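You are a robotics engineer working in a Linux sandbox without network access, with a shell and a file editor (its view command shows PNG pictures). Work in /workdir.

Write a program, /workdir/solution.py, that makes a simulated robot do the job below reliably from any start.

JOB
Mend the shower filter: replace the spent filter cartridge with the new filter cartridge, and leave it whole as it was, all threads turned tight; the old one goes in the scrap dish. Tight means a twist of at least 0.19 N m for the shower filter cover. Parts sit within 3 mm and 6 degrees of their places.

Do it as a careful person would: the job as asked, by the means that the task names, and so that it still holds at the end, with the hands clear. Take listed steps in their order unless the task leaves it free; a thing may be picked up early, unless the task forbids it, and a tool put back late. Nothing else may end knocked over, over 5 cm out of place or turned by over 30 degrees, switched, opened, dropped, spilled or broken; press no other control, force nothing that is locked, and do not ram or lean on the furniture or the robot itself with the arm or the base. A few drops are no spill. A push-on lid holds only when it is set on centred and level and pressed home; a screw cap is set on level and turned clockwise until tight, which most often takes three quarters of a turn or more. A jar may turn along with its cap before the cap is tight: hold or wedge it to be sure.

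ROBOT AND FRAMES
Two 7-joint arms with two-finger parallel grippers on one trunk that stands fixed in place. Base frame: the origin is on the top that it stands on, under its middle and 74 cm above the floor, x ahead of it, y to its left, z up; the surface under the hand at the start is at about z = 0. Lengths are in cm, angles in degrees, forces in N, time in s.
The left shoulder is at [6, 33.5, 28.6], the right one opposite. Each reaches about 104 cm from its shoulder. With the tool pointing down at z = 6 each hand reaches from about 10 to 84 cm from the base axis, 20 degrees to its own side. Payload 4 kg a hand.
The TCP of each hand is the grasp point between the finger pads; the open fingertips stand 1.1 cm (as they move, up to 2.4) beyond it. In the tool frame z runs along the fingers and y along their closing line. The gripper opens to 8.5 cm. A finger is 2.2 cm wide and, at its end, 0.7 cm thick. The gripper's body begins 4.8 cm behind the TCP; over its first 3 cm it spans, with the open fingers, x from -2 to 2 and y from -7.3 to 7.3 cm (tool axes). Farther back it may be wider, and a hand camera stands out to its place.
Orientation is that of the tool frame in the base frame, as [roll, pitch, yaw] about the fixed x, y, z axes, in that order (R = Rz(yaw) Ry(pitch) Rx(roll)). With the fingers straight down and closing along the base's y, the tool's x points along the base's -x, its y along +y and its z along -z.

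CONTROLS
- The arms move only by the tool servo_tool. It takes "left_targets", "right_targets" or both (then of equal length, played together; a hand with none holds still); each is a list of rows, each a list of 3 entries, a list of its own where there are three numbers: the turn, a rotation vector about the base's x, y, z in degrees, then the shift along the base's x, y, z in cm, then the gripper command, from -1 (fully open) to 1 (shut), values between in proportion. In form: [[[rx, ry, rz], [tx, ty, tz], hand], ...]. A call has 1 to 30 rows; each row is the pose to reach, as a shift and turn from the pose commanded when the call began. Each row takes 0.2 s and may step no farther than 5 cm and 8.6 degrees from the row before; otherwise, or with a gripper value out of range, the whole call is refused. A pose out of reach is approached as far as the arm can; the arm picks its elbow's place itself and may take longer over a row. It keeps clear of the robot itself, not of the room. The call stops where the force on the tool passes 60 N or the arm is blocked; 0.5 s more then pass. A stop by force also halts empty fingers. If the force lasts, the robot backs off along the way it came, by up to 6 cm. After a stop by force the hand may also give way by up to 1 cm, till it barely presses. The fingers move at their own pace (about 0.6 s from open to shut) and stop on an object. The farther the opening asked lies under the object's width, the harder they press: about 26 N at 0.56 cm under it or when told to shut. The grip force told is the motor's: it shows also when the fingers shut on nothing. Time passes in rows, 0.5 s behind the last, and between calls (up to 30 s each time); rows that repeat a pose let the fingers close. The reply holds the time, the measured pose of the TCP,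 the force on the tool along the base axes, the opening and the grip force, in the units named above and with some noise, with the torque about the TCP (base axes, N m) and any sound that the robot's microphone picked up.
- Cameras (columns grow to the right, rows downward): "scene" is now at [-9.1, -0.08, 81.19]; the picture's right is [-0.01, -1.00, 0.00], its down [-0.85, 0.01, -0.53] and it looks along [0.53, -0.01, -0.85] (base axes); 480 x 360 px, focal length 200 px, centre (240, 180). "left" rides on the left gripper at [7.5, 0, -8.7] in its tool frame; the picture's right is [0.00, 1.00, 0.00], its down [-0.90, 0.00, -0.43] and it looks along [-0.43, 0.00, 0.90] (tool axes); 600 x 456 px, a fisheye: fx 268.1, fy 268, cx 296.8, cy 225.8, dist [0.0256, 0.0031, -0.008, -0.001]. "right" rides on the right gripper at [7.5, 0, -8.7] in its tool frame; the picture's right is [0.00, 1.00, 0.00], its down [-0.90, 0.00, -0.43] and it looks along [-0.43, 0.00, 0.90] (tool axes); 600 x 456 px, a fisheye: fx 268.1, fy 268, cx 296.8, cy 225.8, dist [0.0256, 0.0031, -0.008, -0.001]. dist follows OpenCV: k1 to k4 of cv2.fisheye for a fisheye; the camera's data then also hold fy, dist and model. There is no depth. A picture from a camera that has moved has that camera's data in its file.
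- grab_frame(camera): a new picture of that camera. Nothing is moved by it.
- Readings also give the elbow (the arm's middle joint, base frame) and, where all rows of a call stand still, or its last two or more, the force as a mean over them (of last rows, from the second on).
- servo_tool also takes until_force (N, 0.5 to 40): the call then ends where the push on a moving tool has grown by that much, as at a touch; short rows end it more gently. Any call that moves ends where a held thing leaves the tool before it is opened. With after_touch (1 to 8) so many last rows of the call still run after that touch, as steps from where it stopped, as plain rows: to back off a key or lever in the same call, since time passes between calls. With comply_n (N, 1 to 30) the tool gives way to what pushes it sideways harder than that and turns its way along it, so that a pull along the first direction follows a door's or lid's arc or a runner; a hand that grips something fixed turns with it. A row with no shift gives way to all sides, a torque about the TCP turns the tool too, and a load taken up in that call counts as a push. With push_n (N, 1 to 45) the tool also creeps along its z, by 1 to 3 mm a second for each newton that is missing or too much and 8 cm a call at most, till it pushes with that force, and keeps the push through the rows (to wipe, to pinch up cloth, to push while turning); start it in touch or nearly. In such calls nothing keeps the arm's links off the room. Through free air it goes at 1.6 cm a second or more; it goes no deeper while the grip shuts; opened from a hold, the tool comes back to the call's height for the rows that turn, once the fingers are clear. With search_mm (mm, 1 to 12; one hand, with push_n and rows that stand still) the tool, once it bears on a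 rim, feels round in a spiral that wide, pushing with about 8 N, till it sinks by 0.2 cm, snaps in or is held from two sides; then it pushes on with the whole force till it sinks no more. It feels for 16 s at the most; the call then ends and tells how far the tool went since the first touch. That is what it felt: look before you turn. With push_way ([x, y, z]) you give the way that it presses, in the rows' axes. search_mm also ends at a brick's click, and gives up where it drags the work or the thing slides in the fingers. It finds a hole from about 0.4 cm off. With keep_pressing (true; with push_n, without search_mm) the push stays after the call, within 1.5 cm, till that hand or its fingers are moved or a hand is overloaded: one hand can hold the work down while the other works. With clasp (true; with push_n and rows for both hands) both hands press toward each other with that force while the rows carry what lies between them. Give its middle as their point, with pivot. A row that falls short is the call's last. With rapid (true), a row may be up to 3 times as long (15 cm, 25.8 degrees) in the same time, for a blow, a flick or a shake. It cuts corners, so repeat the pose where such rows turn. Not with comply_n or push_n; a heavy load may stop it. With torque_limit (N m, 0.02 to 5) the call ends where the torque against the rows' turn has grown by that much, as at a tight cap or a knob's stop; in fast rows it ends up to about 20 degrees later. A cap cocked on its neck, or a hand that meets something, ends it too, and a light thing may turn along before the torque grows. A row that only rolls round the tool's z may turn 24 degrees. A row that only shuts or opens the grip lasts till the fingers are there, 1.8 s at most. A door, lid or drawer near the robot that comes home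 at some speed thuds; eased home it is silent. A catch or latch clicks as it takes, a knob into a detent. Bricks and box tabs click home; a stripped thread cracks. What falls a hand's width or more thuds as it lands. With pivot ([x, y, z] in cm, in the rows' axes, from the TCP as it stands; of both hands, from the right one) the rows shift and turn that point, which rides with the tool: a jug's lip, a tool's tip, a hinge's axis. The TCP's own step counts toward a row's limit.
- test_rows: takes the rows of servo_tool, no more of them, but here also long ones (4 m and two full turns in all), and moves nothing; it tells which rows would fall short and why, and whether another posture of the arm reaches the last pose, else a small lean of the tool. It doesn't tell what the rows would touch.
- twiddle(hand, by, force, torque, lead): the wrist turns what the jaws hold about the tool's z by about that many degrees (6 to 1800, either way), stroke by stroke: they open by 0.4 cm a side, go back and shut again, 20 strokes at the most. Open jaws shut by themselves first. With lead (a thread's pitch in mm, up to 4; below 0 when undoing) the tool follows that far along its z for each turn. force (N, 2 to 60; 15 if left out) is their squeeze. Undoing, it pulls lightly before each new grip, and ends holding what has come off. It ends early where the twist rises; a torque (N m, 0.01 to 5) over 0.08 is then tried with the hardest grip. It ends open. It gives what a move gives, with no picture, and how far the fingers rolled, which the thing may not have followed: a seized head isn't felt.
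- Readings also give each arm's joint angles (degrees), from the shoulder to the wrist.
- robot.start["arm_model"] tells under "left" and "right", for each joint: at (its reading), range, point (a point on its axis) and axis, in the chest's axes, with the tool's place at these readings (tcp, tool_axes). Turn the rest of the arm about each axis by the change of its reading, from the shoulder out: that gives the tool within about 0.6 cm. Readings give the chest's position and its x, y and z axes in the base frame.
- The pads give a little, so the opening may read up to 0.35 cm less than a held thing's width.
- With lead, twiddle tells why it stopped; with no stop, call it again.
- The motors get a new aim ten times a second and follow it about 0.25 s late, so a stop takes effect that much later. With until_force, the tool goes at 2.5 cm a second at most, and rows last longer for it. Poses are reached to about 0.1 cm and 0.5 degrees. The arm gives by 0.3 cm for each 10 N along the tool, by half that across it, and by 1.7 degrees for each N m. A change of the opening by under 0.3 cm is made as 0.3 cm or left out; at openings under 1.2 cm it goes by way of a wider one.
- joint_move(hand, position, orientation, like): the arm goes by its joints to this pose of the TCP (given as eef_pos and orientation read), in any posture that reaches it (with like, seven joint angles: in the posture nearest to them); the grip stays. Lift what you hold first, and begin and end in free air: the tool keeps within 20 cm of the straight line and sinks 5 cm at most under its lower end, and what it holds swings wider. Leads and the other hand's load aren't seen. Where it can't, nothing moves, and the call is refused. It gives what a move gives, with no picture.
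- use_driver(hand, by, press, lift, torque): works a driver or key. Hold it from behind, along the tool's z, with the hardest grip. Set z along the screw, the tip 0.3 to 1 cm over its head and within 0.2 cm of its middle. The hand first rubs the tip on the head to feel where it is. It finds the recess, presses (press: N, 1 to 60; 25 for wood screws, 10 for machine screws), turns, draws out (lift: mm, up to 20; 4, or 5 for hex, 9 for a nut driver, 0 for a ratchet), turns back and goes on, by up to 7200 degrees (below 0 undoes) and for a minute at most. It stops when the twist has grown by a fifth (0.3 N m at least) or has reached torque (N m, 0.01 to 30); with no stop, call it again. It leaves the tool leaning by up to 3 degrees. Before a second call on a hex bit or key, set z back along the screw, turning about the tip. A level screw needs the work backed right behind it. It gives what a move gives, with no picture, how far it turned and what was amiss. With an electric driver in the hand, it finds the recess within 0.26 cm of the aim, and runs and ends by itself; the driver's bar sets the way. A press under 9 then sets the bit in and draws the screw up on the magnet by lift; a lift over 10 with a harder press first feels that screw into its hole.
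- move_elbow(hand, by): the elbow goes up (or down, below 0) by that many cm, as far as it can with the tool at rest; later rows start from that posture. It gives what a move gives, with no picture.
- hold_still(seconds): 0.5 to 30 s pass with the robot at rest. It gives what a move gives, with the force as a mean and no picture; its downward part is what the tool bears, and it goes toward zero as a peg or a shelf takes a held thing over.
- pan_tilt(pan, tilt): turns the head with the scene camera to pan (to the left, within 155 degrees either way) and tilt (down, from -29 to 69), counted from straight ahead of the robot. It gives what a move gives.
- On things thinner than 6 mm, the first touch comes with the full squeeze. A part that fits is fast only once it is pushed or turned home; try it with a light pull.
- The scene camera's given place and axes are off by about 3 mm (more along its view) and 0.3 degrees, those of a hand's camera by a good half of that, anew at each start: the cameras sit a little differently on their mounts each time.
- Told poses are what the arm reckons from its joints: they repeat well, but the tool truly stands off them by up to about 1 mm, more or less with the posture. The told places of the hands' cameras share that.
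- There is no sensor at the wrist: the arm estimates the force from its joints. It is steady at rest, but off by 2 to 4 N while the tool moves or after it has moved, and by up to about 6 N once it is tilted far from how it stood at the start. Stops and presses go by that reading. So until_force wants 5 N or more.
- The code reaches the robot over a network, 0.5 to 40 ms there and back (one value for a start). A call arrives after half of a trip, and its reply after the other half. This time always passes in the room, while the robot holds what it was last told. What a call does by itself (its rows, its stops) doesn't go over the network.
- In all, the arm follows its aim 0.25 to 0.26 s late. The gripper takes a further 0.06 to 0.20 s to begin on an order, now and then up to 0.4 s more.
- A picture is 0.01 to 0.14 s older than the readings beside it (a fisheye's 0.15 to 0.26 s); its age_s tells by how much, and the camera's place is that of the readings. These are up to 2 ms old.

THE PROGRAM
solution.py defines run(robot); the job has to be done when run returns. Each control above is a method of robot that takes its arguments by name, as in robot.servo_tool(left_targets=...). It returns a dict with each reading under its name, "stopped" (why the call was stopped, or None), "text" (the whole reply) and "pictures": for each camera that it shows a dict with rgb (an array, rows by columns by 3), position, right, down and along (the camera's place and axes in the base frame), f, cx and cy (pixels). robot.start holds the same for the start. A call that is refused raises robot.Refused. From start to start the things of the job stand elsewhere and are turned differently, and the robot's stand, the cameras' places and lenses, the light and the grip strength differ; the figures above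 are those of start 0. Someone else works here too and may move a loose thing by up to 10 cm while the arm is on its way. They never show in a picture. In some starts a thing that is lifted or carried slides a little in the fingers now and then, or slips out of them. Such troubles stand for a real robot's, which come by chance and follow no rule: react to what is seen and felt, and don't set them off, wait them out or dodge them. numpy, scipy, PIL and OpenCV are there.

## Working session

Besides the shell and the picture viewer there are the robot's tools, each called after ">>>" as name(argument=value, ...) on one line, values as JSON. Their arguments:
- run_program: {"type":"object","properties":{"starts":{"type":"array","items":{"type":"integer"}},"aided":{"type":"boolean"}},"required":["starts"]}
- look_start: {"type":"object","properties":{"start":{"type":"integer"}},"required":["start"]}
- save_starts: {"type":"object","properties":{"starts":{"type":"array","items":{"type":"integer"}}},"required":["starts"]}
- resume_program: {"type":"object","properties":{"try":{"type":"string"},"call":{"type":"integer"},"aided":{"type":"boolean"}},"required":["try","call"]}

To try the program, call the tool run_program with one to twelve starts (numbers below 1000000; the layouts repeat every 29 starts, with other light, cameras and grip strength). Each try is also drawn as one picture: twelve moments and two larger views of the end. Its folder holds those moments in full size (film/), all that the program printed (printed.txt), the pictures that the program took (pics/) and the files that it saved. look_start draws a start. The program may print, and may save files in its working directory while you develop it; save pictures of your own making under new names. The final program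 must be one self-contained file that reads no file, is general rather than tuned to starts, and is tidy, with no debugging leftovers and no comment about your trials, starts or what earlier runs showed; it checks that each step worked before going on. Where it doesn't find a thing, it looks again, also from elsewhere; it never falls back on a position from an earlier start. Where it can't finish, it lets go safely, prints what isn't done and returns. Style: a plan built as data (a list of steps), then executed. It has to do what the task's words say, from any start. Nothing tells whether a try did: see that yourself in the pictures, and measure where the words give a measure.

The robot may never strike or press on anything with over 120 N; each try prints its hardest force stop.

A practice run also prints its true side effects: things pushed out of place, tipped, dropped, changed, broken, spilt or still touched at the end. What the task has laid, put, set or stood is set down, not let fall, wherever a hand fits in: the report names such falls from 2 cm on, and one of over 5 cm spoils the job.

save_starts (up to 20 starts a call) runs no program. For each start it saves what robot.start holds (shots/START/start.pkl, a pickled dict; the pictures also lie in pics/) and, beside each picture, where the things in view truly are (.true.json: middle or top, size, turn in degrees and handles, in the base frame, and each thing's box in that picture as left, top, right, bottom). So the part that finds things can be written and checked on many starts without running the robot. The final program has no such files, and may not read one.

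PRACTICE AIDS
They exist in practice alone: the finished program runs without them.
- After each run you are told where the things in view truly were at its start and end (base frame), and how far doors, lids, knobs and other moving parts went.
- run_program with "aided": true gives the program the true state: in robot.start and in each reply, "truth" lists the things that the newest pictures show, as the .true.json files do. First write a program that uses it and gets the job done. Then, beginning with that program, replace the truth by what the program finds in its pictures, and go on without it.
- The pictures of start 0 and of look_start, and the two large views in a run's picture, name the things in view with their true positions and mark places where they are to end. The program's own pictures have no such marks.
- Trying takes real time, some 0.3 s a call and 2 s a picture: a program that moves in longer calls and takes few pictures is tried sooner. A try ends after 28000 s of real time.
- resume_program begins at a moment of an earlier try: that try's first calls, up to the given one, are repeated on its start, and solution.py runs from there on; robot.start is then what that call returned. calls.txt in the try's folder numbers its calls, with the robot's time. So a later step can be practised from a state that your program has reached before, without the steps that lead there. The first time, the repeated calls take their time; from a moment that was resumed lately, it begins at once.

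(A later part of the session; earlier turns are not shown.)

View /workdir/runs/031_start14/film.png

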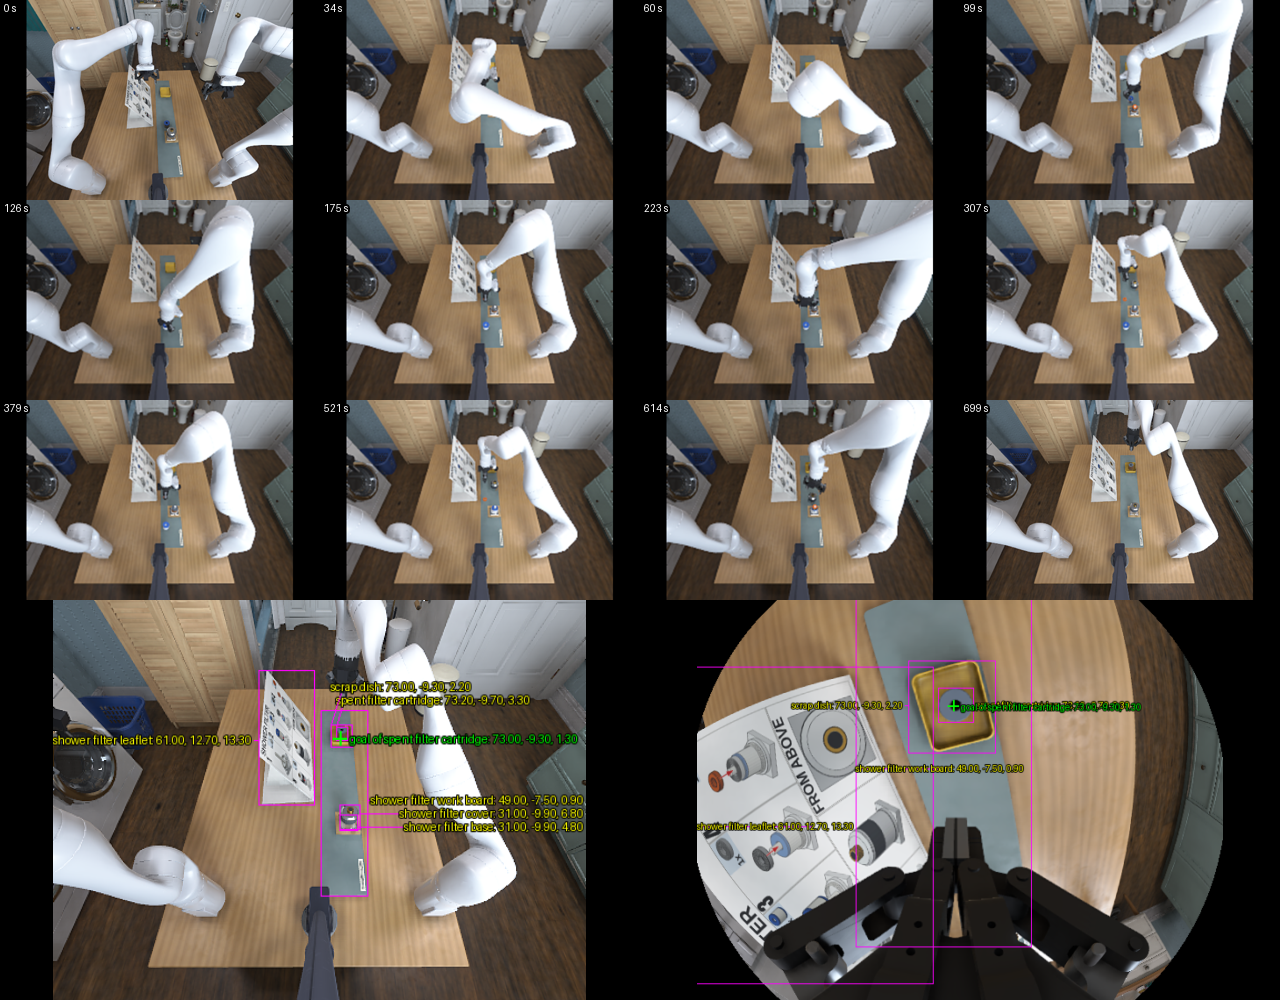

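```bash
cd /workdir && ls && wc -l src/* dev/spy.py && cat build.sh && cat src/a_base.py
```

```text
__pycache__
build.sh
dev
lay2.py
layouts.py
lg.py
mont.py
pics
runs
shots
solution.py
src
start0
v
  106 src/a_base.py
  191 src/b_hand.py
  339 src/c_vision.py
   72 src/d_room.py
  688 src/e_job.py
   65 dev/spy.py
 1461 total
#!/bin/bash
# final | spy | test FILE
cd /workdir
S="src/a_base.py src/b_hand.py src/c_vision.py src/d_room.py src/e_job.py"
if [ "$1" = final ]; then cat $S > solution.py; fi
if [ "$1" = spy ]; then cat $S dev/spy.py > solution.py; fi
if [ "$1" = test ]; then cat $S dev/spy.py $2 > solution.py; fi
python3 -m py_compile solution.py && wc -l solution.py
"""Replace the cartridge of the shower filter.

One hand, the worker, moves the parts. The other, the holder, keeps the loose
base down while a part is pulled off its post. Lengths are in cm, angles in
degrees and forces in N, in the robot's base frame unless said otherwise.
"""
from dataclasses import dataclass

import cv2
import numpy as np
from scipy.optimize import least_squares
from scipy.spatial.transform import Rotation

UP = np.array([0.0, 0.0, 1.0])

BOARD_LENGTH, BOARD_WIDTH, BOARD_TOP = 84.0, 14.0, 0.9
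NEST_ON_BOARD = (-18.0, -2.4)
NEST_TOP, FLANGE_RADIUS, POST_TOP = 1.8, 2.9, 8.7
DISH_FLOOR, DISH_RIM = 1.3, 3.4
LEAFLET_FOOT, LEAFLET_HALF_WIDTH, LEAFLET_TOP = 8.5, 37.0, 27.0
THREAD_ANGLE, THREAD_RISE = 1080.0, 0.6


@dataclass(frozen=True)
class Part:
    """A round part: seat is the height of its foot in the filter, bite that of
    the fingertips above its foot when it is gripped, and squeeze the opening
    asked for then (a soft part has to stay round). A snug one has to be pushed
    down the post."""
    name: str
    radius: float
    height: float
    seat: float
    bite: float
    snug: bool = False
    squeeze: float = 0.0


COVER = Part("cover", 2.9, 8.2, 2.7, 2.7)
SEAL = Part("seal", 1.5, 0.9, 7.6, 0.15, True, 2.4)
SCREEN = Part("sediment screen", 1.9, 0.9, 6.7, 0.15)
SPENT = Part("spent cartridge", 2.1, 4.0, 2.7, 1.3, True)
NEW = Part("new cartridge", 2.1, 4.0, 2.7, 1.3, True)


@dataclass
class Pose:
    """The middle of a part and the direction from its foot to its top."""
    centre: np.ndarray
    axis: np.ndarray

    @property
    def tilt(self):
        return np.degrees(np.arccos(np.clip(self.axis[2], -1, 1)))


class Trouble(Exception):
    """A step did not work."""


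def wrap(angle):
    return (angle + 180.0) % 360.0 - 180.0


def norm(vector):
    return np.linalg.norm(vector, axis=-1)


def unit(vector):
    return vector / np.maximum(norm(vector), 1e-9)[..., None]


def level(angle):
    """The horizontal unit vector at this bearing."""
    angle = np.radians(angle)
    return np.stack([np.cos(angle), np.sin(angle), 0 * angle], -1)


def bearing(vector):
    return np.degrees(np.arctan2(vector[..., 1], vector[..., 0]))


def at_height(point, z):
    return np.array([point[0], point[1], z], float)


def upright(part, point, foot):
    return Pose(at_height(point, foot + part.height / 2), UP)


def pitch_of(pose):
    """How far a held part's top is tipped toward the camera; the pose is in the tool's axes."""
    return np.degrees(np.arctan2(pose.axis[0], -pose.axis[2]))


def across(axis):
    """Two unit vectors at right angles to the axis and to each other."""
    first = unit(np.cross(axis, [0.6, 0.7, 0.39]))
    return first, np.cross(axis, first)


def rim_points(part, pose):
    """Points round both ends of a part."""
    first, second = across(pose.axis)
    circle = level(np.arange(0, 360, 30.0))[:, :2] @ np.array([first, second]) * part.radius
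    return np.vstack([pose.centre + circle + end * part.height / 2 * pose.axis for end in (-1, 1)])
```

```bash
cd /workdir && cat src/b_hand.py
```

```text
# ---------------------------------------------------------------- the hands

def stance(position, heading, lean=(0.0, 0.0)):
    """A tool pose: the TCP, the bearing of the camera's side with the fingers
    down (not wrapped, so it also tells how the wrist is wound), and a lean
    about the base's x and y."""
    return np.array([*position, heading, *lean[:2]], float)


def turn_of(stances):
    zero = np.zeros_like(stances[..., 3])
    lean = Rotation.from_rotvec(np.stack([stances[..., 4], stances[..., 5], zero], -1), degrees=True)
    return lean * Rotation.from_euler("xz", np.stack([zero + 180, stances[..., 3]], -1), degrees=True)


def backed(stances, distance):
    """The stances drawn back along the tool's axis."""
    shift = -distance * turn_of(stances).apply(UP)
    return stances + np.concatenate([shift, 0 * shift], -1)


def lean_to(direction, angle):
    """The lean that tips the wrist toward a horizontal direction."""
    return angle * np.cross(UP, direction)


def tip_reach(gap):
    """How far the fingertips stand beyond the TCP."""
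    return 1.1 + 5.715 * (np.sqrt(1 - (gap / 11.43 - 0.103) ** 2) - 0.768)


def hand_outline(gap):
    """Balls (x, y, z, radius; tool frame) round the hand, its camera and the camera's view."""
    tip, side = tip_reach(gap), gap / 2
    finger = np.array([(0.7, side + 0.4, tip - 0.4, 0.4), (-0.7, side + 0.4, tip - 0.4, 0.4),
                       (0, side + 0.8, tip - 2.4, 1.2), (0, side + 1.8, tip - 4.6, 1.7),
                       (0, 5.3, -6.6, 2.0), (0, 2.0, -6.8, 2.0)])
    body = [(0, 0, -12, 4.2), (0, 0, -18, 5), (0, 0, -24, 5), (0, 0, -31, 5),
            (7.5, 0, -10, 2.5), (4.5, 0, -4.5, 0.8)]
    return np.vstack([finger, finger * [1, -1, 1, 1], body])


PALM_AND_WRIST = np.r_[4, 5, 10:17]


class Hand:
    """One arm. It keeps the stance last commanded, since rows count from that."""
    WRIST = 31.0

    def __init__(self, robot, side, readings):
        self.robot, self.side, self.readings = robot, side, readings
        model = robot.start["arm_model"][side]
        self.shoulder = np.add(robot.start["chest position"], model["point"][1])
        self.roll_sign = np.sign(model["axis"][6][2])
        self.opening = self.gap
        self.aim = stance(self.position, self.radial(self.position) + self.wound)
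        self.sync()

    def read(self, name):
        return np.array(self.readings[f"{self.side}_{name}"], float)

    @property
    def position(self):
        return self.read("eef_pos")

    @property
    def turn(self):
        return Rotation.from_euler("xyz", self.read("orientation"), degrees=True)

    @property
    def gap(self):
        return float(self.read("finger_gap"))

    @property
    def wound(self):
        """How far the wrist's roll has taken the heading from the arm's own direction."""
        return self.roll_sign * self.read("joint angles")[6]

    def radial(self, point):
        return bearing(point - self.shoulder)

    def sync(self):
        """Take the measured pose as the commanded one."""
        back = -self.turn.apply(UP)
        lean = lean_to(unit(back * [1, 1, 0]), np.degrees(np.arccos(min(1.0, back[2]))))
        ahead = (Rotation.from_rotvec(-lean, degrees=True) * self.turn).apply([1, 0, 0])
        self.aim = stance(self.position, self.aim[3] + wrap(bearing(ahead) - self.aim[3]), lean)

    def rows(self, stances):
        turns = (turn_of(stances) * turn_of(self.aim).inv()).as_rotvec(degrees=True)
        grip = float(np.clip(1 - self.opening / 4.25, -1, 1))
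        return [[turn.tolist(), (q[:3] - self.aim[:3]).tolist(), grip] for turn, q in zip(turns, stances)]

    def line(self, corners, step, spin):
        """Stances at even steps from the present aim through the corners."""
        corners = np.vstack([self.aim, corners])
        change = np.diff(corners, axis=0)
        effort = np.maximum(norm(change[:, :3]) / step, (abs(change[:, 3]) + norm(change[:, 4:])) / spin)
        marks = np.r_[0, np.cumsum(effort + 1e-6)]
        stops = np.linspace(0, marks[-1], int(np.ceil(marks[-1])) + 1)[1:]
        return np.stack([np.interp(stops, marks, column) for column in corners.T], -1)

    def go(self, corners, step=4.0, spin=8.0, rest=1, pressing=False, **options):
        """Move through the stances; False if the hand was stopped or fell short."""
        path = self.line(corners, step, spin)
        path = np.vstack([path] + [path[-1]] * rest)
        for part in np.array_split(path, -(-len(path) // 30)):
            reply = self.robot.servo_tool(**{f"{self.side}_targets": self.rows(part)}, **options)
            self.readings.update(reply)
            before, self.aim = self.aim, part[-1].copy()
            lag = norm(self.position - self.aim[:3])
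            twist = np.degrees((self.turn * turn_of(self.aim).inv()).magnitude())
            if reply["stopped"] or (not pressing and (lag > 0.7 or twist > 5)):
                if abs(self.aim[3] - before[3]) > 90:
                    self.aim[3] = self.radial(self.position) + self.wound
                self.sync()
                return False
        return True

    def reach(self, corners, **options):
        if not self.go(corners, **options):
            raise Trouble(f"the {self.side} hand did not get where it was sent")

    def shifted(self, shift, roll=0.0):
        return self.aim + stance(shift, roll)

    def at(self, z):
        return np.r_[self.aim[:2], z, self.aim[3:]]

    def settle(self, target, **options):
        """Reach the stance and take out what friction leaves of the error."""
        self.reach(target, **options)
        for _ in range(2):
            error = target[:3] - self.position
            if norm(error[:2]) < 0.05 and abs(error[2]) < 0.08:
                return
            self.reach(self.shifted(0.8 * error))

    def grip(self, opening):
        self.opening = opening
        self.go(self.aim, rest=0, pressing=True)

    def feel_down(self, lowest, expected):
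        """Sink until something bears the hand; False if nothing does. A stop
        above the expected height is tried again, as the force reading drifts."""
        for _ in range(6):
            if self.go(self.at(lowest), step=0.35, rest=0, until_force=5):
                return False
            touch = self.position[2]
            if touch < expected + 0.25:
                return True
            self.go(self.at(touch - 0.4), pressing=True)
            if self.position[2] > touch - 0.13:
                self.go(self.at(touch), pressing=True)
                return True
        return True

    def push_down(self, lowest, force):
        """Press on down to a height, with about this force at the most, and ease off again."""
        for _ in range(30):
            push = self.read("ft_force")[2]
            if self.position[2] < lowest + 0.1 or push > force or self.position[2] - self.aim[2] > 2.5:
                break
            sink = 0.7 if push < 20 and self.aim[2] > lowest + 0.2 else 0.3
            self.go(self.shifted(-sink * UP), step=0.35, rest=0, pressing=True)
        reached = self.position[2]
        self.go(self.at(reached), rest=0, pressing=True)
        return reached

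    def strain(self, stances):
        """A cost that grows as stances near the limits of the arm's reach and the wrist's roll."""
        wrist = backed(stances, self.WRIST)[..., :3]
        span = norm(wrist - self.shoulder)
        roll = abs(stances[..., 3] - self.radial(wrist))
        return np.maximum(0, 29 - span) + np.maximum(0, span - 68.5) + np.maximum(0, roll - 135) / 10

    def unwound(self, heading, point):
        """The heading that points the same way with the wrist wound least."""
        radial = self.radial(point)
        return radial + wrap(heading - radial)

    def lean_for(self, position):
        """The least lean with which the hand reaches a position from above."""
        outward = unit((position - self.shoulder) * [1, 1, 0])
        for angle in sorted(np.arange(-30.0, 31.0), key=abs):
            wrist = position + self.WRIST * (np.sin(np.radians(angle)) * outward + np.cos(np.radians(angle)) * UP)
            if 27.5 < norm(wrist - self.shoulder) < 70.5:
                return lean_to(outward, angle)
        return np.zeros(3)
```

```bash
cd /workdir && cat src/c_vision.py src/d_room.py
```

```text
# ---------------------------------------------------------------- the eyes

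# Middle and spread of log(red / green), log(blue / green) and log(brightness).
COLOURS = {
    "yellow": ((0.21, -0.72, 5.0), (0.10, 0.22, 0.9)),
    "orange": ((0.55, -0.64, 5.4), (0.14, 0.20, 0.6)),
    "brown": ((0.39, -0.44, 4.6), (0.10, 0.14, 0.4)),
    "wood": ((0.21, -0.32, 5.3), (0.06, 0.09, 0.45)),
    "blue": ((-0.42, 0.48, 5.2), (0.20, 0.20, 0.9)),
    "slate": ((-0.07, 0.07, 4.8), (0.07, 0.07, 0.5)),
    "green": ((-0.065, -0.06, 4.9), (0.045, 0.05, 0.5)),
    "white": ((0.02, -0.04, 5.4), (0.08, 0.09, 0.5)),
    "steel": ((0.03, -0.02, 5.0), (0.05, 0.07, 0.7)),
    "dark": ((0.03, -0.04, 4.2), (0.09, 0.11, 0.45)),
}


def cartridge_outline(cap, pleats):
    return [(0.67, 1.93, cap), (2.08, 1.87, None), (2.08, 1.6, pleats),
            (2.08, -1.6, None), (2.08, -1.87, cap), (0.67, -1.93, None)]


def ring_outline(radius, hole, face, side):
    return [(hole, 0.45, face), (radius, 0.38, side), (radius, -0.35, face), (hole, -0.45, None)]


# The corners of each turned shape from top to foot: radius, height over its
# middle, and the colour of the face that follows (None if it tells nothing).
OUTLINES = {
    COVER: [(0.0, 4.1, "dark"), (0.68, 4.1, "yellow"), (1.02, 4.05, "yellow"), (1.05, 2.95, "steel"),
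            (2.42, 2.85, None), (2.9, 2.22, None), (2.9, 1.55, "dark"), (2.9, -1.2, None),
            (2.9, -4.05, None), (2.5, -4.05, None)],
    SEAL: ring_outline(1.5, 0.65, "orange", "orange"),
    SCREEN: ring_outline(1.9, 0.74, "steel", None),
    SPENT: cartridge_outline("slate", "brown"),
    NEW: cartridge_outline("blue", "white"),
}
# A loose part counts as seen from this match on, or DOUBT less where it is expected.
CERTAINTY = {COVER: 0.48, SEAL: 0.5, SCREEN: 0.58, SPENT: 0.56, NEW: 0.58}
DOUBT = 0.12
POST_TIP = [(0.0, POST_TOP, "white"), (0.6, POST_TOP - 0.1, None)]
COLLAR = [(2.18, 3.5, "white"), (2.5, 3.5, None)]


def resemblance(hue, name):
    middle, spread = np.array(COLOURS[name], np.float32)
    return np.exp(-0.5 * (((hue - middle) / spread) ** 2).sum(-1))


def colour_cast(hue):
    """The tint that best explains a picture of mostly table, board and white things."""
    casts = grid(*[np.arange(-0.12, 0.121, 0.02)] * 2, [0]).astype(np.float32)
    pixels = hue[60:-60:8, 90:-90:8].reshape(-1, 3) - casts[:, None]
    fit = np.log(0.2 + sum(resemblance(pixels, name) for name in ("wood", "green", "white"))).mean(1)
    return casts[np.argmax(fit - norm(casts) ** 2)]


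class View:
    """A picture and its camera. The mount (a shift and a turn in the camera's
    own axes) corrects where the camera is said to be."""

    def __init__(self, picture, mount):
        self.picture = picture
        self.remount(mount)
        rgb = cv2.GaussianBlur(picture["rgb"].astype(np.float32), (0, 0), 0.8)
        dx, dy = (cv2.Sobel(np.sqrt(rgb), -1, *order) / 8 for order in ((1, 0), (0, 1)))
        xx, yy, xy = (dx * dx).sum(2), (dy * dy).sum(2), (dx * dy).sum(2)
        self.edges = np.dstack([xx - yy, 2 * xy]) / (np.sqrt(xx + yy + 1e-6) * np.sqrt(xx + yy + 0.25))[..., None]
        self.broad_edges = 1.5 * cv2.GaussianBlur(self.edges, (0, 0), 2.0)
        red, green, blue = cv2.split(np.log(rgb + 8))
        hue = np.dstack([red - green, blue - green, np.maximum(np.maximum(red, green), blue)])
        hue -= colour_cast(hue)
        self.colours = {name: resemblance(hue, name) for name in COLOURS}

    def remount(self, mount):
        axes = np.array([self.picture[name] for name in ("right", "down", "along")], float)
        self.position = self.picture["position"] + mount[:3] @ axes
        self.axes = Rotation.from_rotvec(mount[3:], degrees=True).as_matrix() @ axes

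    def pixels(self, x, y, z):
        """Of points given in the camera's axes."""
        picture = self.picture
        if picture.get("model") == "fisheye":
            off_axis = np.hypot(x, y) + 1e-6
            angle = np.arctan2(off_axis, z)
            square, (k1, k2, k3, k4) = np.minimum(angle * angle, 2.0), picture["dist"]
            scale = angle * (1 + square * (k1 + square * (k2 + square * (k3 + square * k4)))) / off_axis
        else:
            scale = 1 / np.maximum(z, 1e-3)
        return np.stack([picture["cx"] + picture["f"] * scale * x,
                         picture["cy"] + picture.get("fy", picture["f"]) * scale * y], -1).astype(np.float32)

    def project(self, points):
        return self.pixels(*np.moveaxis((points - self.position) @ self.axes.T, -1, 0))

    @staticmethod
    def sample(image, pixels):
        values = cv2.remap(image, pixels.reshape(len(pixels), -1, 2), None, cv2.INTER_LINEAR)
        return values.reshape(pixels.shape[:-1] + image.shape[2:])

    def edge_along(self, pixels, tangents, broad):
        """From 1 where the picture has an edge along the tangent to -1 where it has one across."""
        edges = self.sample(self.broad_edges if broad else self.edges, pixels)
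        x, y = tangents[..., 0], tangents[..., 1]
        return -(edges[..., 0] * (x * x - y * y) + edges[..., 1] * 2 * x * y) / (x * x + y * y + 1e-6)

    def likeness(self, outline, centres, axes, broad, gripped):
        """How well the picture shows the edges and the colours of a turned shape,
        for each pose. The sides of a gripped one are left out."""
        radius, height = np.array([corner[:2] for corner in outline], np.float32).T
        centres, axes = (centres - self.position) @ self.axes.T, axes @ self.axes.T
        rise = -(centres * axes).sum(-1)
        toward = -centres - rise[:, None] * axes
        frames = np.stack([unit(toward), np.cross(axes, unit(toward)), axes, centres]).astype(np.float32)
        away, rise = norm(toward)[:, None, None], rise[:, None, None]
        circle = level(np.linspace(0, 360, 12 if broad else 32, endpoint=False)).astype(np.float32)

        def place(x, y, z):
            return self.pixels(*(x * a + y * b + z * c + d for a, b, c, d in frames.transpose(2, 0, 1)[..., None, None]))

        def rings(radii, heights):
            return place(radii[:, None] * circle[:, 0], radii[:, None] * circle[:, 1], heights[:, None])

        mid_radius, mid_height = (radius[1:] + radius[:-1]) / 2, (height[1:] + height[:-1]) / 2
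        normals = unit(np.c_[-np.diff(height), np.diff(radius)])
        facing = (normals[:, :1] * (away * circle[:, 0] - mid_radius[:, None])
                  + normals[:, 1:] * (rise - mid_height[:, None])) / np.hypot(away, rise)
        shown = np.clip(5 * facing, 0, 1)

        corners = rings(radius, height)
        weight = np.maximum(shown[:, np.r_[0, :len(normals)]], shown[:, np.r_[:len(normals), -1]]) * np.sqrt(radius)[:, None]
        weight *= 1 - gripped * circle[:, 1] ** 2
        edges = self.edge_along(corners, np.roll(corners, 1, 2) - np.roll(corners, -1, 2), broad)
        total, count = (weight * edges).sum((1, 2)), weight.sum((1, 2))

        widest = height[radius == radius.max()]
        cosine = np.minimum(radius.max() / away, 1)
        flanks = place(radius.max() * cosine, radius.max() * np.sqrt(1 - cosine ** 2) * [[1], [-1]],
                       np.linspace(widest.min(), widest.max(), 8))
        weight = len(circle) / 12 * np.ptp(widest) * (1 - cosine[:, 0, 0] ** 2) * (away / np.hypot(away, rise))[:, 0, 0]
        total += 2 * weight * self.edge_along(flanks, np.gradient(flanks, axis=2), broad).mean((1, 2))
        doubt = 0.15 * len(circle) * np.sqrt(radius).sum() * (1 - gripped / 2)
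        edge = 1.25 * total / (count + 2 * weight + doubt)

        faces = rings(mid_radius, mid_height)
        area = np.maximum(facing, 0) * np.sqrt(mid_radius * np.hypot(np.diff(radius), np.diff(height)))[:, None]
        known = [index for index, corner in enumerate(outline) if corner[2]]
        colour = sum((area[:, index] * self.sample(self.colours[outline[index][2]], faces[:, index])).sum(1)
                     for index in known) / (area[:, known].sum((1, 2)) + 0.2)
        return edge, colour


def climb(score, starts, spread, rounds=9):
    """The best parameters that a narrowing random search finds near the starts, and their score."""
    random = np.random.default_rng(0)
    best = np.array(starts, float)
    for width in np.geomspace(1, 0.06, rounds):
        trials = best[:, None] + width * np.asarray(spread) * random.normal(size=(len(best), 40 * len(spread), len(spread)))
        trials[:, 0] = best
        scores = score(trials.reshape(-1, len(spread))).reshape(len(best), -1)
        best = trials[np.arange(len(best)), scores.argmax(1)]
        order = np.argsort(-scores.max(1))[:max(1, 2 * len(best) // 3)]
        best = best[order]
    return best[0], scores.max()


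def grid(*ranges):
    return np.stack(np.meshgrid(*ranges, indexing="ij"), -1).reshape(-1, len(ranges))


def peaks(score, candidates, count, apart):
    """The best candidates, no two of them nearer each other than apart."""
    scores = np.concatenate([score(part) for part in np.array_split(candidates, 1 + len(candidates) // 4000)])
    chosen = []
    while len(chosen) < count and scores.max() > -np.inf:
        chosen.append(candidates[scores.argmax()])
        scores[norm(candidates - chosen[-1]) < apart] = -np.inf
    return chosen


class Eyes:
    """Finds things by fitting their known shapes to pictures."""

    def __init__(self, robot):
        self.robot = robot
        self.mount = np.zeros(6)

    def look(self, camera):
        picture = self.robot.grab_frame(camera=camera)["pictures"][camera]
        return View(picture, np.zeros(6) if camera == "scene" else self.mount)

    @staticmethod
    def match(views, outline, centres, axes=UP, broad=False, gripped=False):
        """Near 0 for a pose that the views don't show, 0.5 to 1 for one that they do."""
        axes = unit(np.broadcast_to(axes, centres.shape))
        edge, colour = np.mean([view.likeness(outline, centres, axes, broad, gripped) for view in views], 0)
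        return 0.65 * edge + 0.35 * colour - 1.5 * np.maximum(0, 0.2 - colour)

    @staticmethod
    def rectangle(view, image, size, z, places):
        """How much more of the image lies in a level rectangle than round it, for each (x, y, turn)."""
        inside = grid(*[np.linspace(-side / 2 + 0.5, side / 2 - 0.5, int(side ** 0.5) + 3) for side in size])
        border = inside[(abs(inside) == abs(inside).max(0)).any(1)]
        outside = border + 1.5 * np.sign(border) * (abs(border) == abs(border).max(0))
        offsets = np.vstack([inside, border, outside])
        points = (np.c_[places[:, :2], np.full(len(places), z)][:, None]
                  + offsets[:, :1] * level(places[:, 2:]) + offsets[:, 1:] * level(places[:, 2:] + 90))
        values = view.sample(image, view.project(points))
        return (values[:, :-len(outside)].mean(1) - values[:, -len(outside):].mean(1)) / 2

    def find_board(self, view):
        """The board's middle and its direction from the filter to the dish."""
        image = view.colours["green"] + view.colours["yellow"] - view.colours["wood"]

        def score(places):
            return self.rectangle(view, image, (BOARD_LENGTH, BOARD_WIDTH), BOARD_TOP, places)

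        places = grid(np.arange(5, 75, 3.0), np.arange(-45, 46, 3.0), np.arange(0, 180, 5.0))
        (x, y, direction), best = climb(score, peaks(score, places, 4, 8), (2, 2, 2))
        middle = np.array([x, y, 0])
        dish, clearness = self.find_dish(view, middle, 40.0)
        if min(best, clearness) < 0.15:
            return None
        return middle, direction + 180 * ((dish - middle) @ level(direction) < 0), dish

    def find_dish(self, view, near, reach):
        """The dish's middle, and how clearly it shows."""
        image = 1.5 * view.colours["yellow"] - view.colours["green"] - view.colours["wood"]

        def score(places):
            return self.rectangle(view, image, (11.0, 9.0), DISH_RIM, places)

        steps = np.arange(-reach, reach + 0.1, 1.5)
        places = grid(near[0] + steps, near[1] + steps, np.arange(0, 180, 30.0))
        place, best = climb(score, peaks(score, places, 3, 3), (1, 1, 10))
        return at_height(place, 0), best

    def find_post(self, views, part, near, reach, rise=0.0):
        """Where the post is with this part (or none) topmost, at most rise over
        its seat, and how well that matches."""
        def score(places, broad=False):
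            foot = places * [1, 1, 0]
            if part is None:
                top = self.match(views, COLLAR, foot, UP, broad)
            else:
                z = part.seat + part.height / 2 + np.clip(places[:, 2:], 0, rise)
                top = self.match(views, OUTLINES[part], foot + z * UP, UP, broad)
            if part is COVER or rise > 1:
                return top
            return 0.7 * top + 0.3 * self.match(views, POST_TIP, foot, UP, broad)

        steps = np.arange(-reach, reach + 0.01, 0.1 + reach / 40)
        places = grid(near[0] + steps, near[1] + steps, np.arange(0, rise + 0.01, 0.3))
        place, best = climb(score, peaks(lambda places: score(places, True), places, 4, 0.4), (0.15, 0.15, 0.2))
        return at_height(place, 0), best

    def base_shows(self, view, post, cartridge):
        """Whether the base and its cartridge stand in the nest, under a lifted cover."""
        return (self.match([view], COLLAR, post[None])
                + self.match([view], OUTLINES[cartridge], upright(cartridge, post, cartridge.seat).centre[None]))[0] > 0.15

    def calibrate(self, views, post):
        """Fit the camera's mount and the post's place to views of the cover from several sides."""
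        top = (COVER.seat + COVER.height) * UP
        for _ in range(2):
            pixels = [view.project(self.find_post([view], COVER, post, 0.8)[0] + top) for view in views]

            def misfit(guess):
                for view in views:
                    view.remount(guess[:6])
                seen = [view.project(at_height(guess[6:], 0) + top) for view in views]
                return np.r_[guess[:6] / 0.17, np.ravel(np.subtract(seen, pixels)) / 0.7]

            def slopes(guess):
                return np.stack([(misfit(guess + step) - misfit(guess - step)) / 0.02 for step in 0.01 * np.eye(8)], 1)

            guess = least_squares(misfit, np.r_[self.mount, post[:2]], slopes, loss="soft_l1", f_scale=2).x
            self.mount, post = guess[:6], at_height(guess[6:], 0)
            misfit(guess)
        return post

    def find_loose(self, views, part, bench, near, reach, wrong=()):
        """The pose of a part that stands, lies or leans within reach of a place
        (and away from the wrong places), and how well it matches."""
        def score(centres, axes, broad=False):
            on_edge = (part.height < part.radius) * (1 - abs(unit(axes)[:, 2]))
            return self.match(views, OUTLINES[part], centres, axes, broad) - 0.25 * on_edge

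        def resting(poses):
            x, y, turn, lying = poses.T
            spots = np.c_[x, y, 0 * x]
            spots[:, 2] = bench.floor(spots) + np.where(lying, part.radius, part.height / 2)
            return spots, np.where(lying[:, None], level(20 * turn), UP)

        def free_score(poses):
            sunk = np.maximum(0, min(part.radius, part.height / 2) - 0.2 - poses[:, 2])
            return score(poses[:, :3], poses[:, 3:]) - sunk

        spacing = views[0].position[2] / 50
        spots = at_height(near, 2.0) + grid(*[np.arange(-reach, reach, spacing)] * 2, [0])
        column, row = views[0].project(spots).T
        usable = (abs(column - 300) < 260) & (abs(row - 140) < 130) & bench.may_hold(spots, part)
        for place in wrong:
            usable &= norm((spots - place)[:, :2]) > 3
        if not usable.any():
            return None, 0.0
        turns = [(0, 0)] + [(angle / 20, 2) for angle in range(0, 360 if part is COVER else 180, 15)]
        poses = np.c_[np.repeat(spots[usable, :2], len(turns), 0), np.tile(turns, (usable.sum(), 1))]
        starts = peaks(lambda poses: score(*resting(poses), True), poses, 10, 1.5)
        pose, best = climb(lambda poses: score(*resting(poses)), starts, (spacing / 2, spacing / 2, 0.4, 0))
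        centres, axes = resting(np.array([pose] * 3 + starts[:3]))
        pose, free = climb(free_score, np.c_[centres, 2 * axes], [0.4] * 6, 12)
        if free < best + 0.06 or not bench.may_hold(pose[None, :3], part)[0]:
            return Pose(centres[0], axes[0]), best
        return Pose(pose[:3], unit(pose[3:]) * (-1 if part is not COVER and pose[5] < 0 else 1)), free

    def find_held(self, view, hand, part, before, slid):
        """A held part's pose in the tool's axes, and how well it matches. Unless
        it has slid, it sits as deep and as straight as before."""
        def in_tool(poses):
            x, z, pitch = poses.T
            return np.c_[x, 0 * x, z], np.c_[np.sin(np.radians(pitch)), 0 * x, -np.cos(np.radians(pitch))]

        def score(poses, broad=False):
            centres, axes = in_tool(poses)
            seen = self.match([view], OUTLINES[part], hand.position + hand.turn.apply(centres),
                              hand.turn.apply(axes), broad, gripped=True)
            return seen - slid * abs(poses - known) @ [0.08, 0.03, 0.003]

        known = np.array([before.centre[0], before.centre[2], pitch_of(before)])
        deepest = tip_reach(hand.gap) + part.height / 2 - before.centre[2]
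        changes = (grid(np.arange(-1.2, 1.3, 0.2), np.arange(-0.4, deepest, 0.2), np.arange(-32, 33, 8.0)) if slid
                   else grid(np.arange(-0.6, 0.61, 0.05), [0], [0]))
        starts = peaks(lambda poses: score(poses, slid), known + changes, 3, 0.3)
        pose, best = climb(score, starts, (0.15, 0.15 * slid, 4 * slid))
        (centre,), (axis,) = in_tool(pose[None])
        return Pose(centre, axis), best


# ---------------------------------------------------------------- the bench

class Bench:
    """Where the things are, and how much room they leave for a hand."""

    def __init__(self, middle, direction, dish, shoulders):
        self.middle, self.direction, self.dish, self.shoulders = middle, direction, dish, shoulders
        self.along, self.sideways = level(direction), level(direction + 90)
        self.post = self.place(*NEST_ON_BOARD)
        self.stack = [SPENT, SCREEN, SEAL, COVER]
        self.loose = {}

    def place(self, along, sideways):
        return self.middle + along * self.along + sideways * self.sideways

    def on_board(self, points, margin=0.0):
        offset = points - self.middle
        return ((abs(offset @ self.along) < BOARD_LENGTH / 2 + margin)
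                & (abs(offset @ self.sideways) < BOARD_WIDTH / 2 + margin))

    def in_dish(self, points):
        offset = points - self.dish
        return (abs(offset @ self.along) < 5.2) & (abs(offset @ self.sideways) < 4.2)

    def floor(self, points):
        """The height of what a part at these places stands on."""
        return np.where(self.in_dish(points), DISH_FLOOR, BOARD_TOP * self.on_board(points))

    def leaflet(self, points, reach=0.0):
        """A height that the leaflet stays under within reach of these places."""
        offset = points - self.middle
        height = np.clip(2 * (offset @ self.sideways + reach - LEAFLET_FOOT), 0, LEAFLET_TOP)
        return height * (abs(offset @ self.along) < LEAFLET_HALF_WIDTH + reach)

    def may_hold(self, points, part):
        """Whether the part could lie at these places, or they belong to something else."""
        free = self.on_board(points, 28.0) & (self.leaflet(points) < 6) & (norm((points - self.post)[:, :2]) > 2.5)
        for other, pose in self.loose.items():
            if other is not part:
                free &= norm((points - pose.centre)[:, :2]) > other.radius
        return free

    def obstacles(self, ignore):
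        """Upright cylinders (middle, radius, top) round the things."""
        top = COVER.seat + COVER.height if COVER in self.stack else POST_TOP
        things = [(self.post, 5.2, NEST_TOP), (self.post, FLANGE_RADIUS, 3.5),
                  (self.post, max([0.6] + [part.radius for part in self.stack]), top)]
        things += [(self.dish + side * self.along, 5.2, DISH_RIM) for side in (-1.2, 1.2)]
        things += [(mount, 6.5, 28.0) for mount in (np.zeros(3), *self.shoulders)]
        for part, pose in self.loose.items():
            if part is not ignore:
                points = rim_points(part, pose)
                things.append((pose.centre, norm((points - pose.centre)[:, :2]).max(), points[:, 2].max()))
        return things

    def headroom(self, stances, balls, margin, ignore=None):
        """How far each stance could sink before one of the balls (tool frame),
        widened by the margin, meets something."""
        points = stances[:, None, :3] + np.einsum("nij,kj->nki", turn_of(stances).as_matrix(), balls[:, :3])
        reach = balls[:, 3] + margin
        ground = np.maximum(self.leaflet(points, reach), BOARD_TOP * self.on_board(points, reach))
        for middle, radius, top in self.obstacles(ignore):
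            ground = np.maximum(ground, top * (norm((points - middle)[..., :2]) < radius + reach))
        return (points[..., 2] - balls[:, 3] - ground).min(axis=1)

    def crowding(self, stances, gap, ignore=None, balls=slice(None)):
        """A cost that grows as the hand comes near things."""
        outline = hand_outline(gap)[balls]
        return sum(weight * (self.headroom(stances, outline, margin, ignore) < 0)
                   for margin, weight in ((0.0, 8), (0.6, 4), (1.3, 2), (2.0, 1), (3.0, 0.4)))
```

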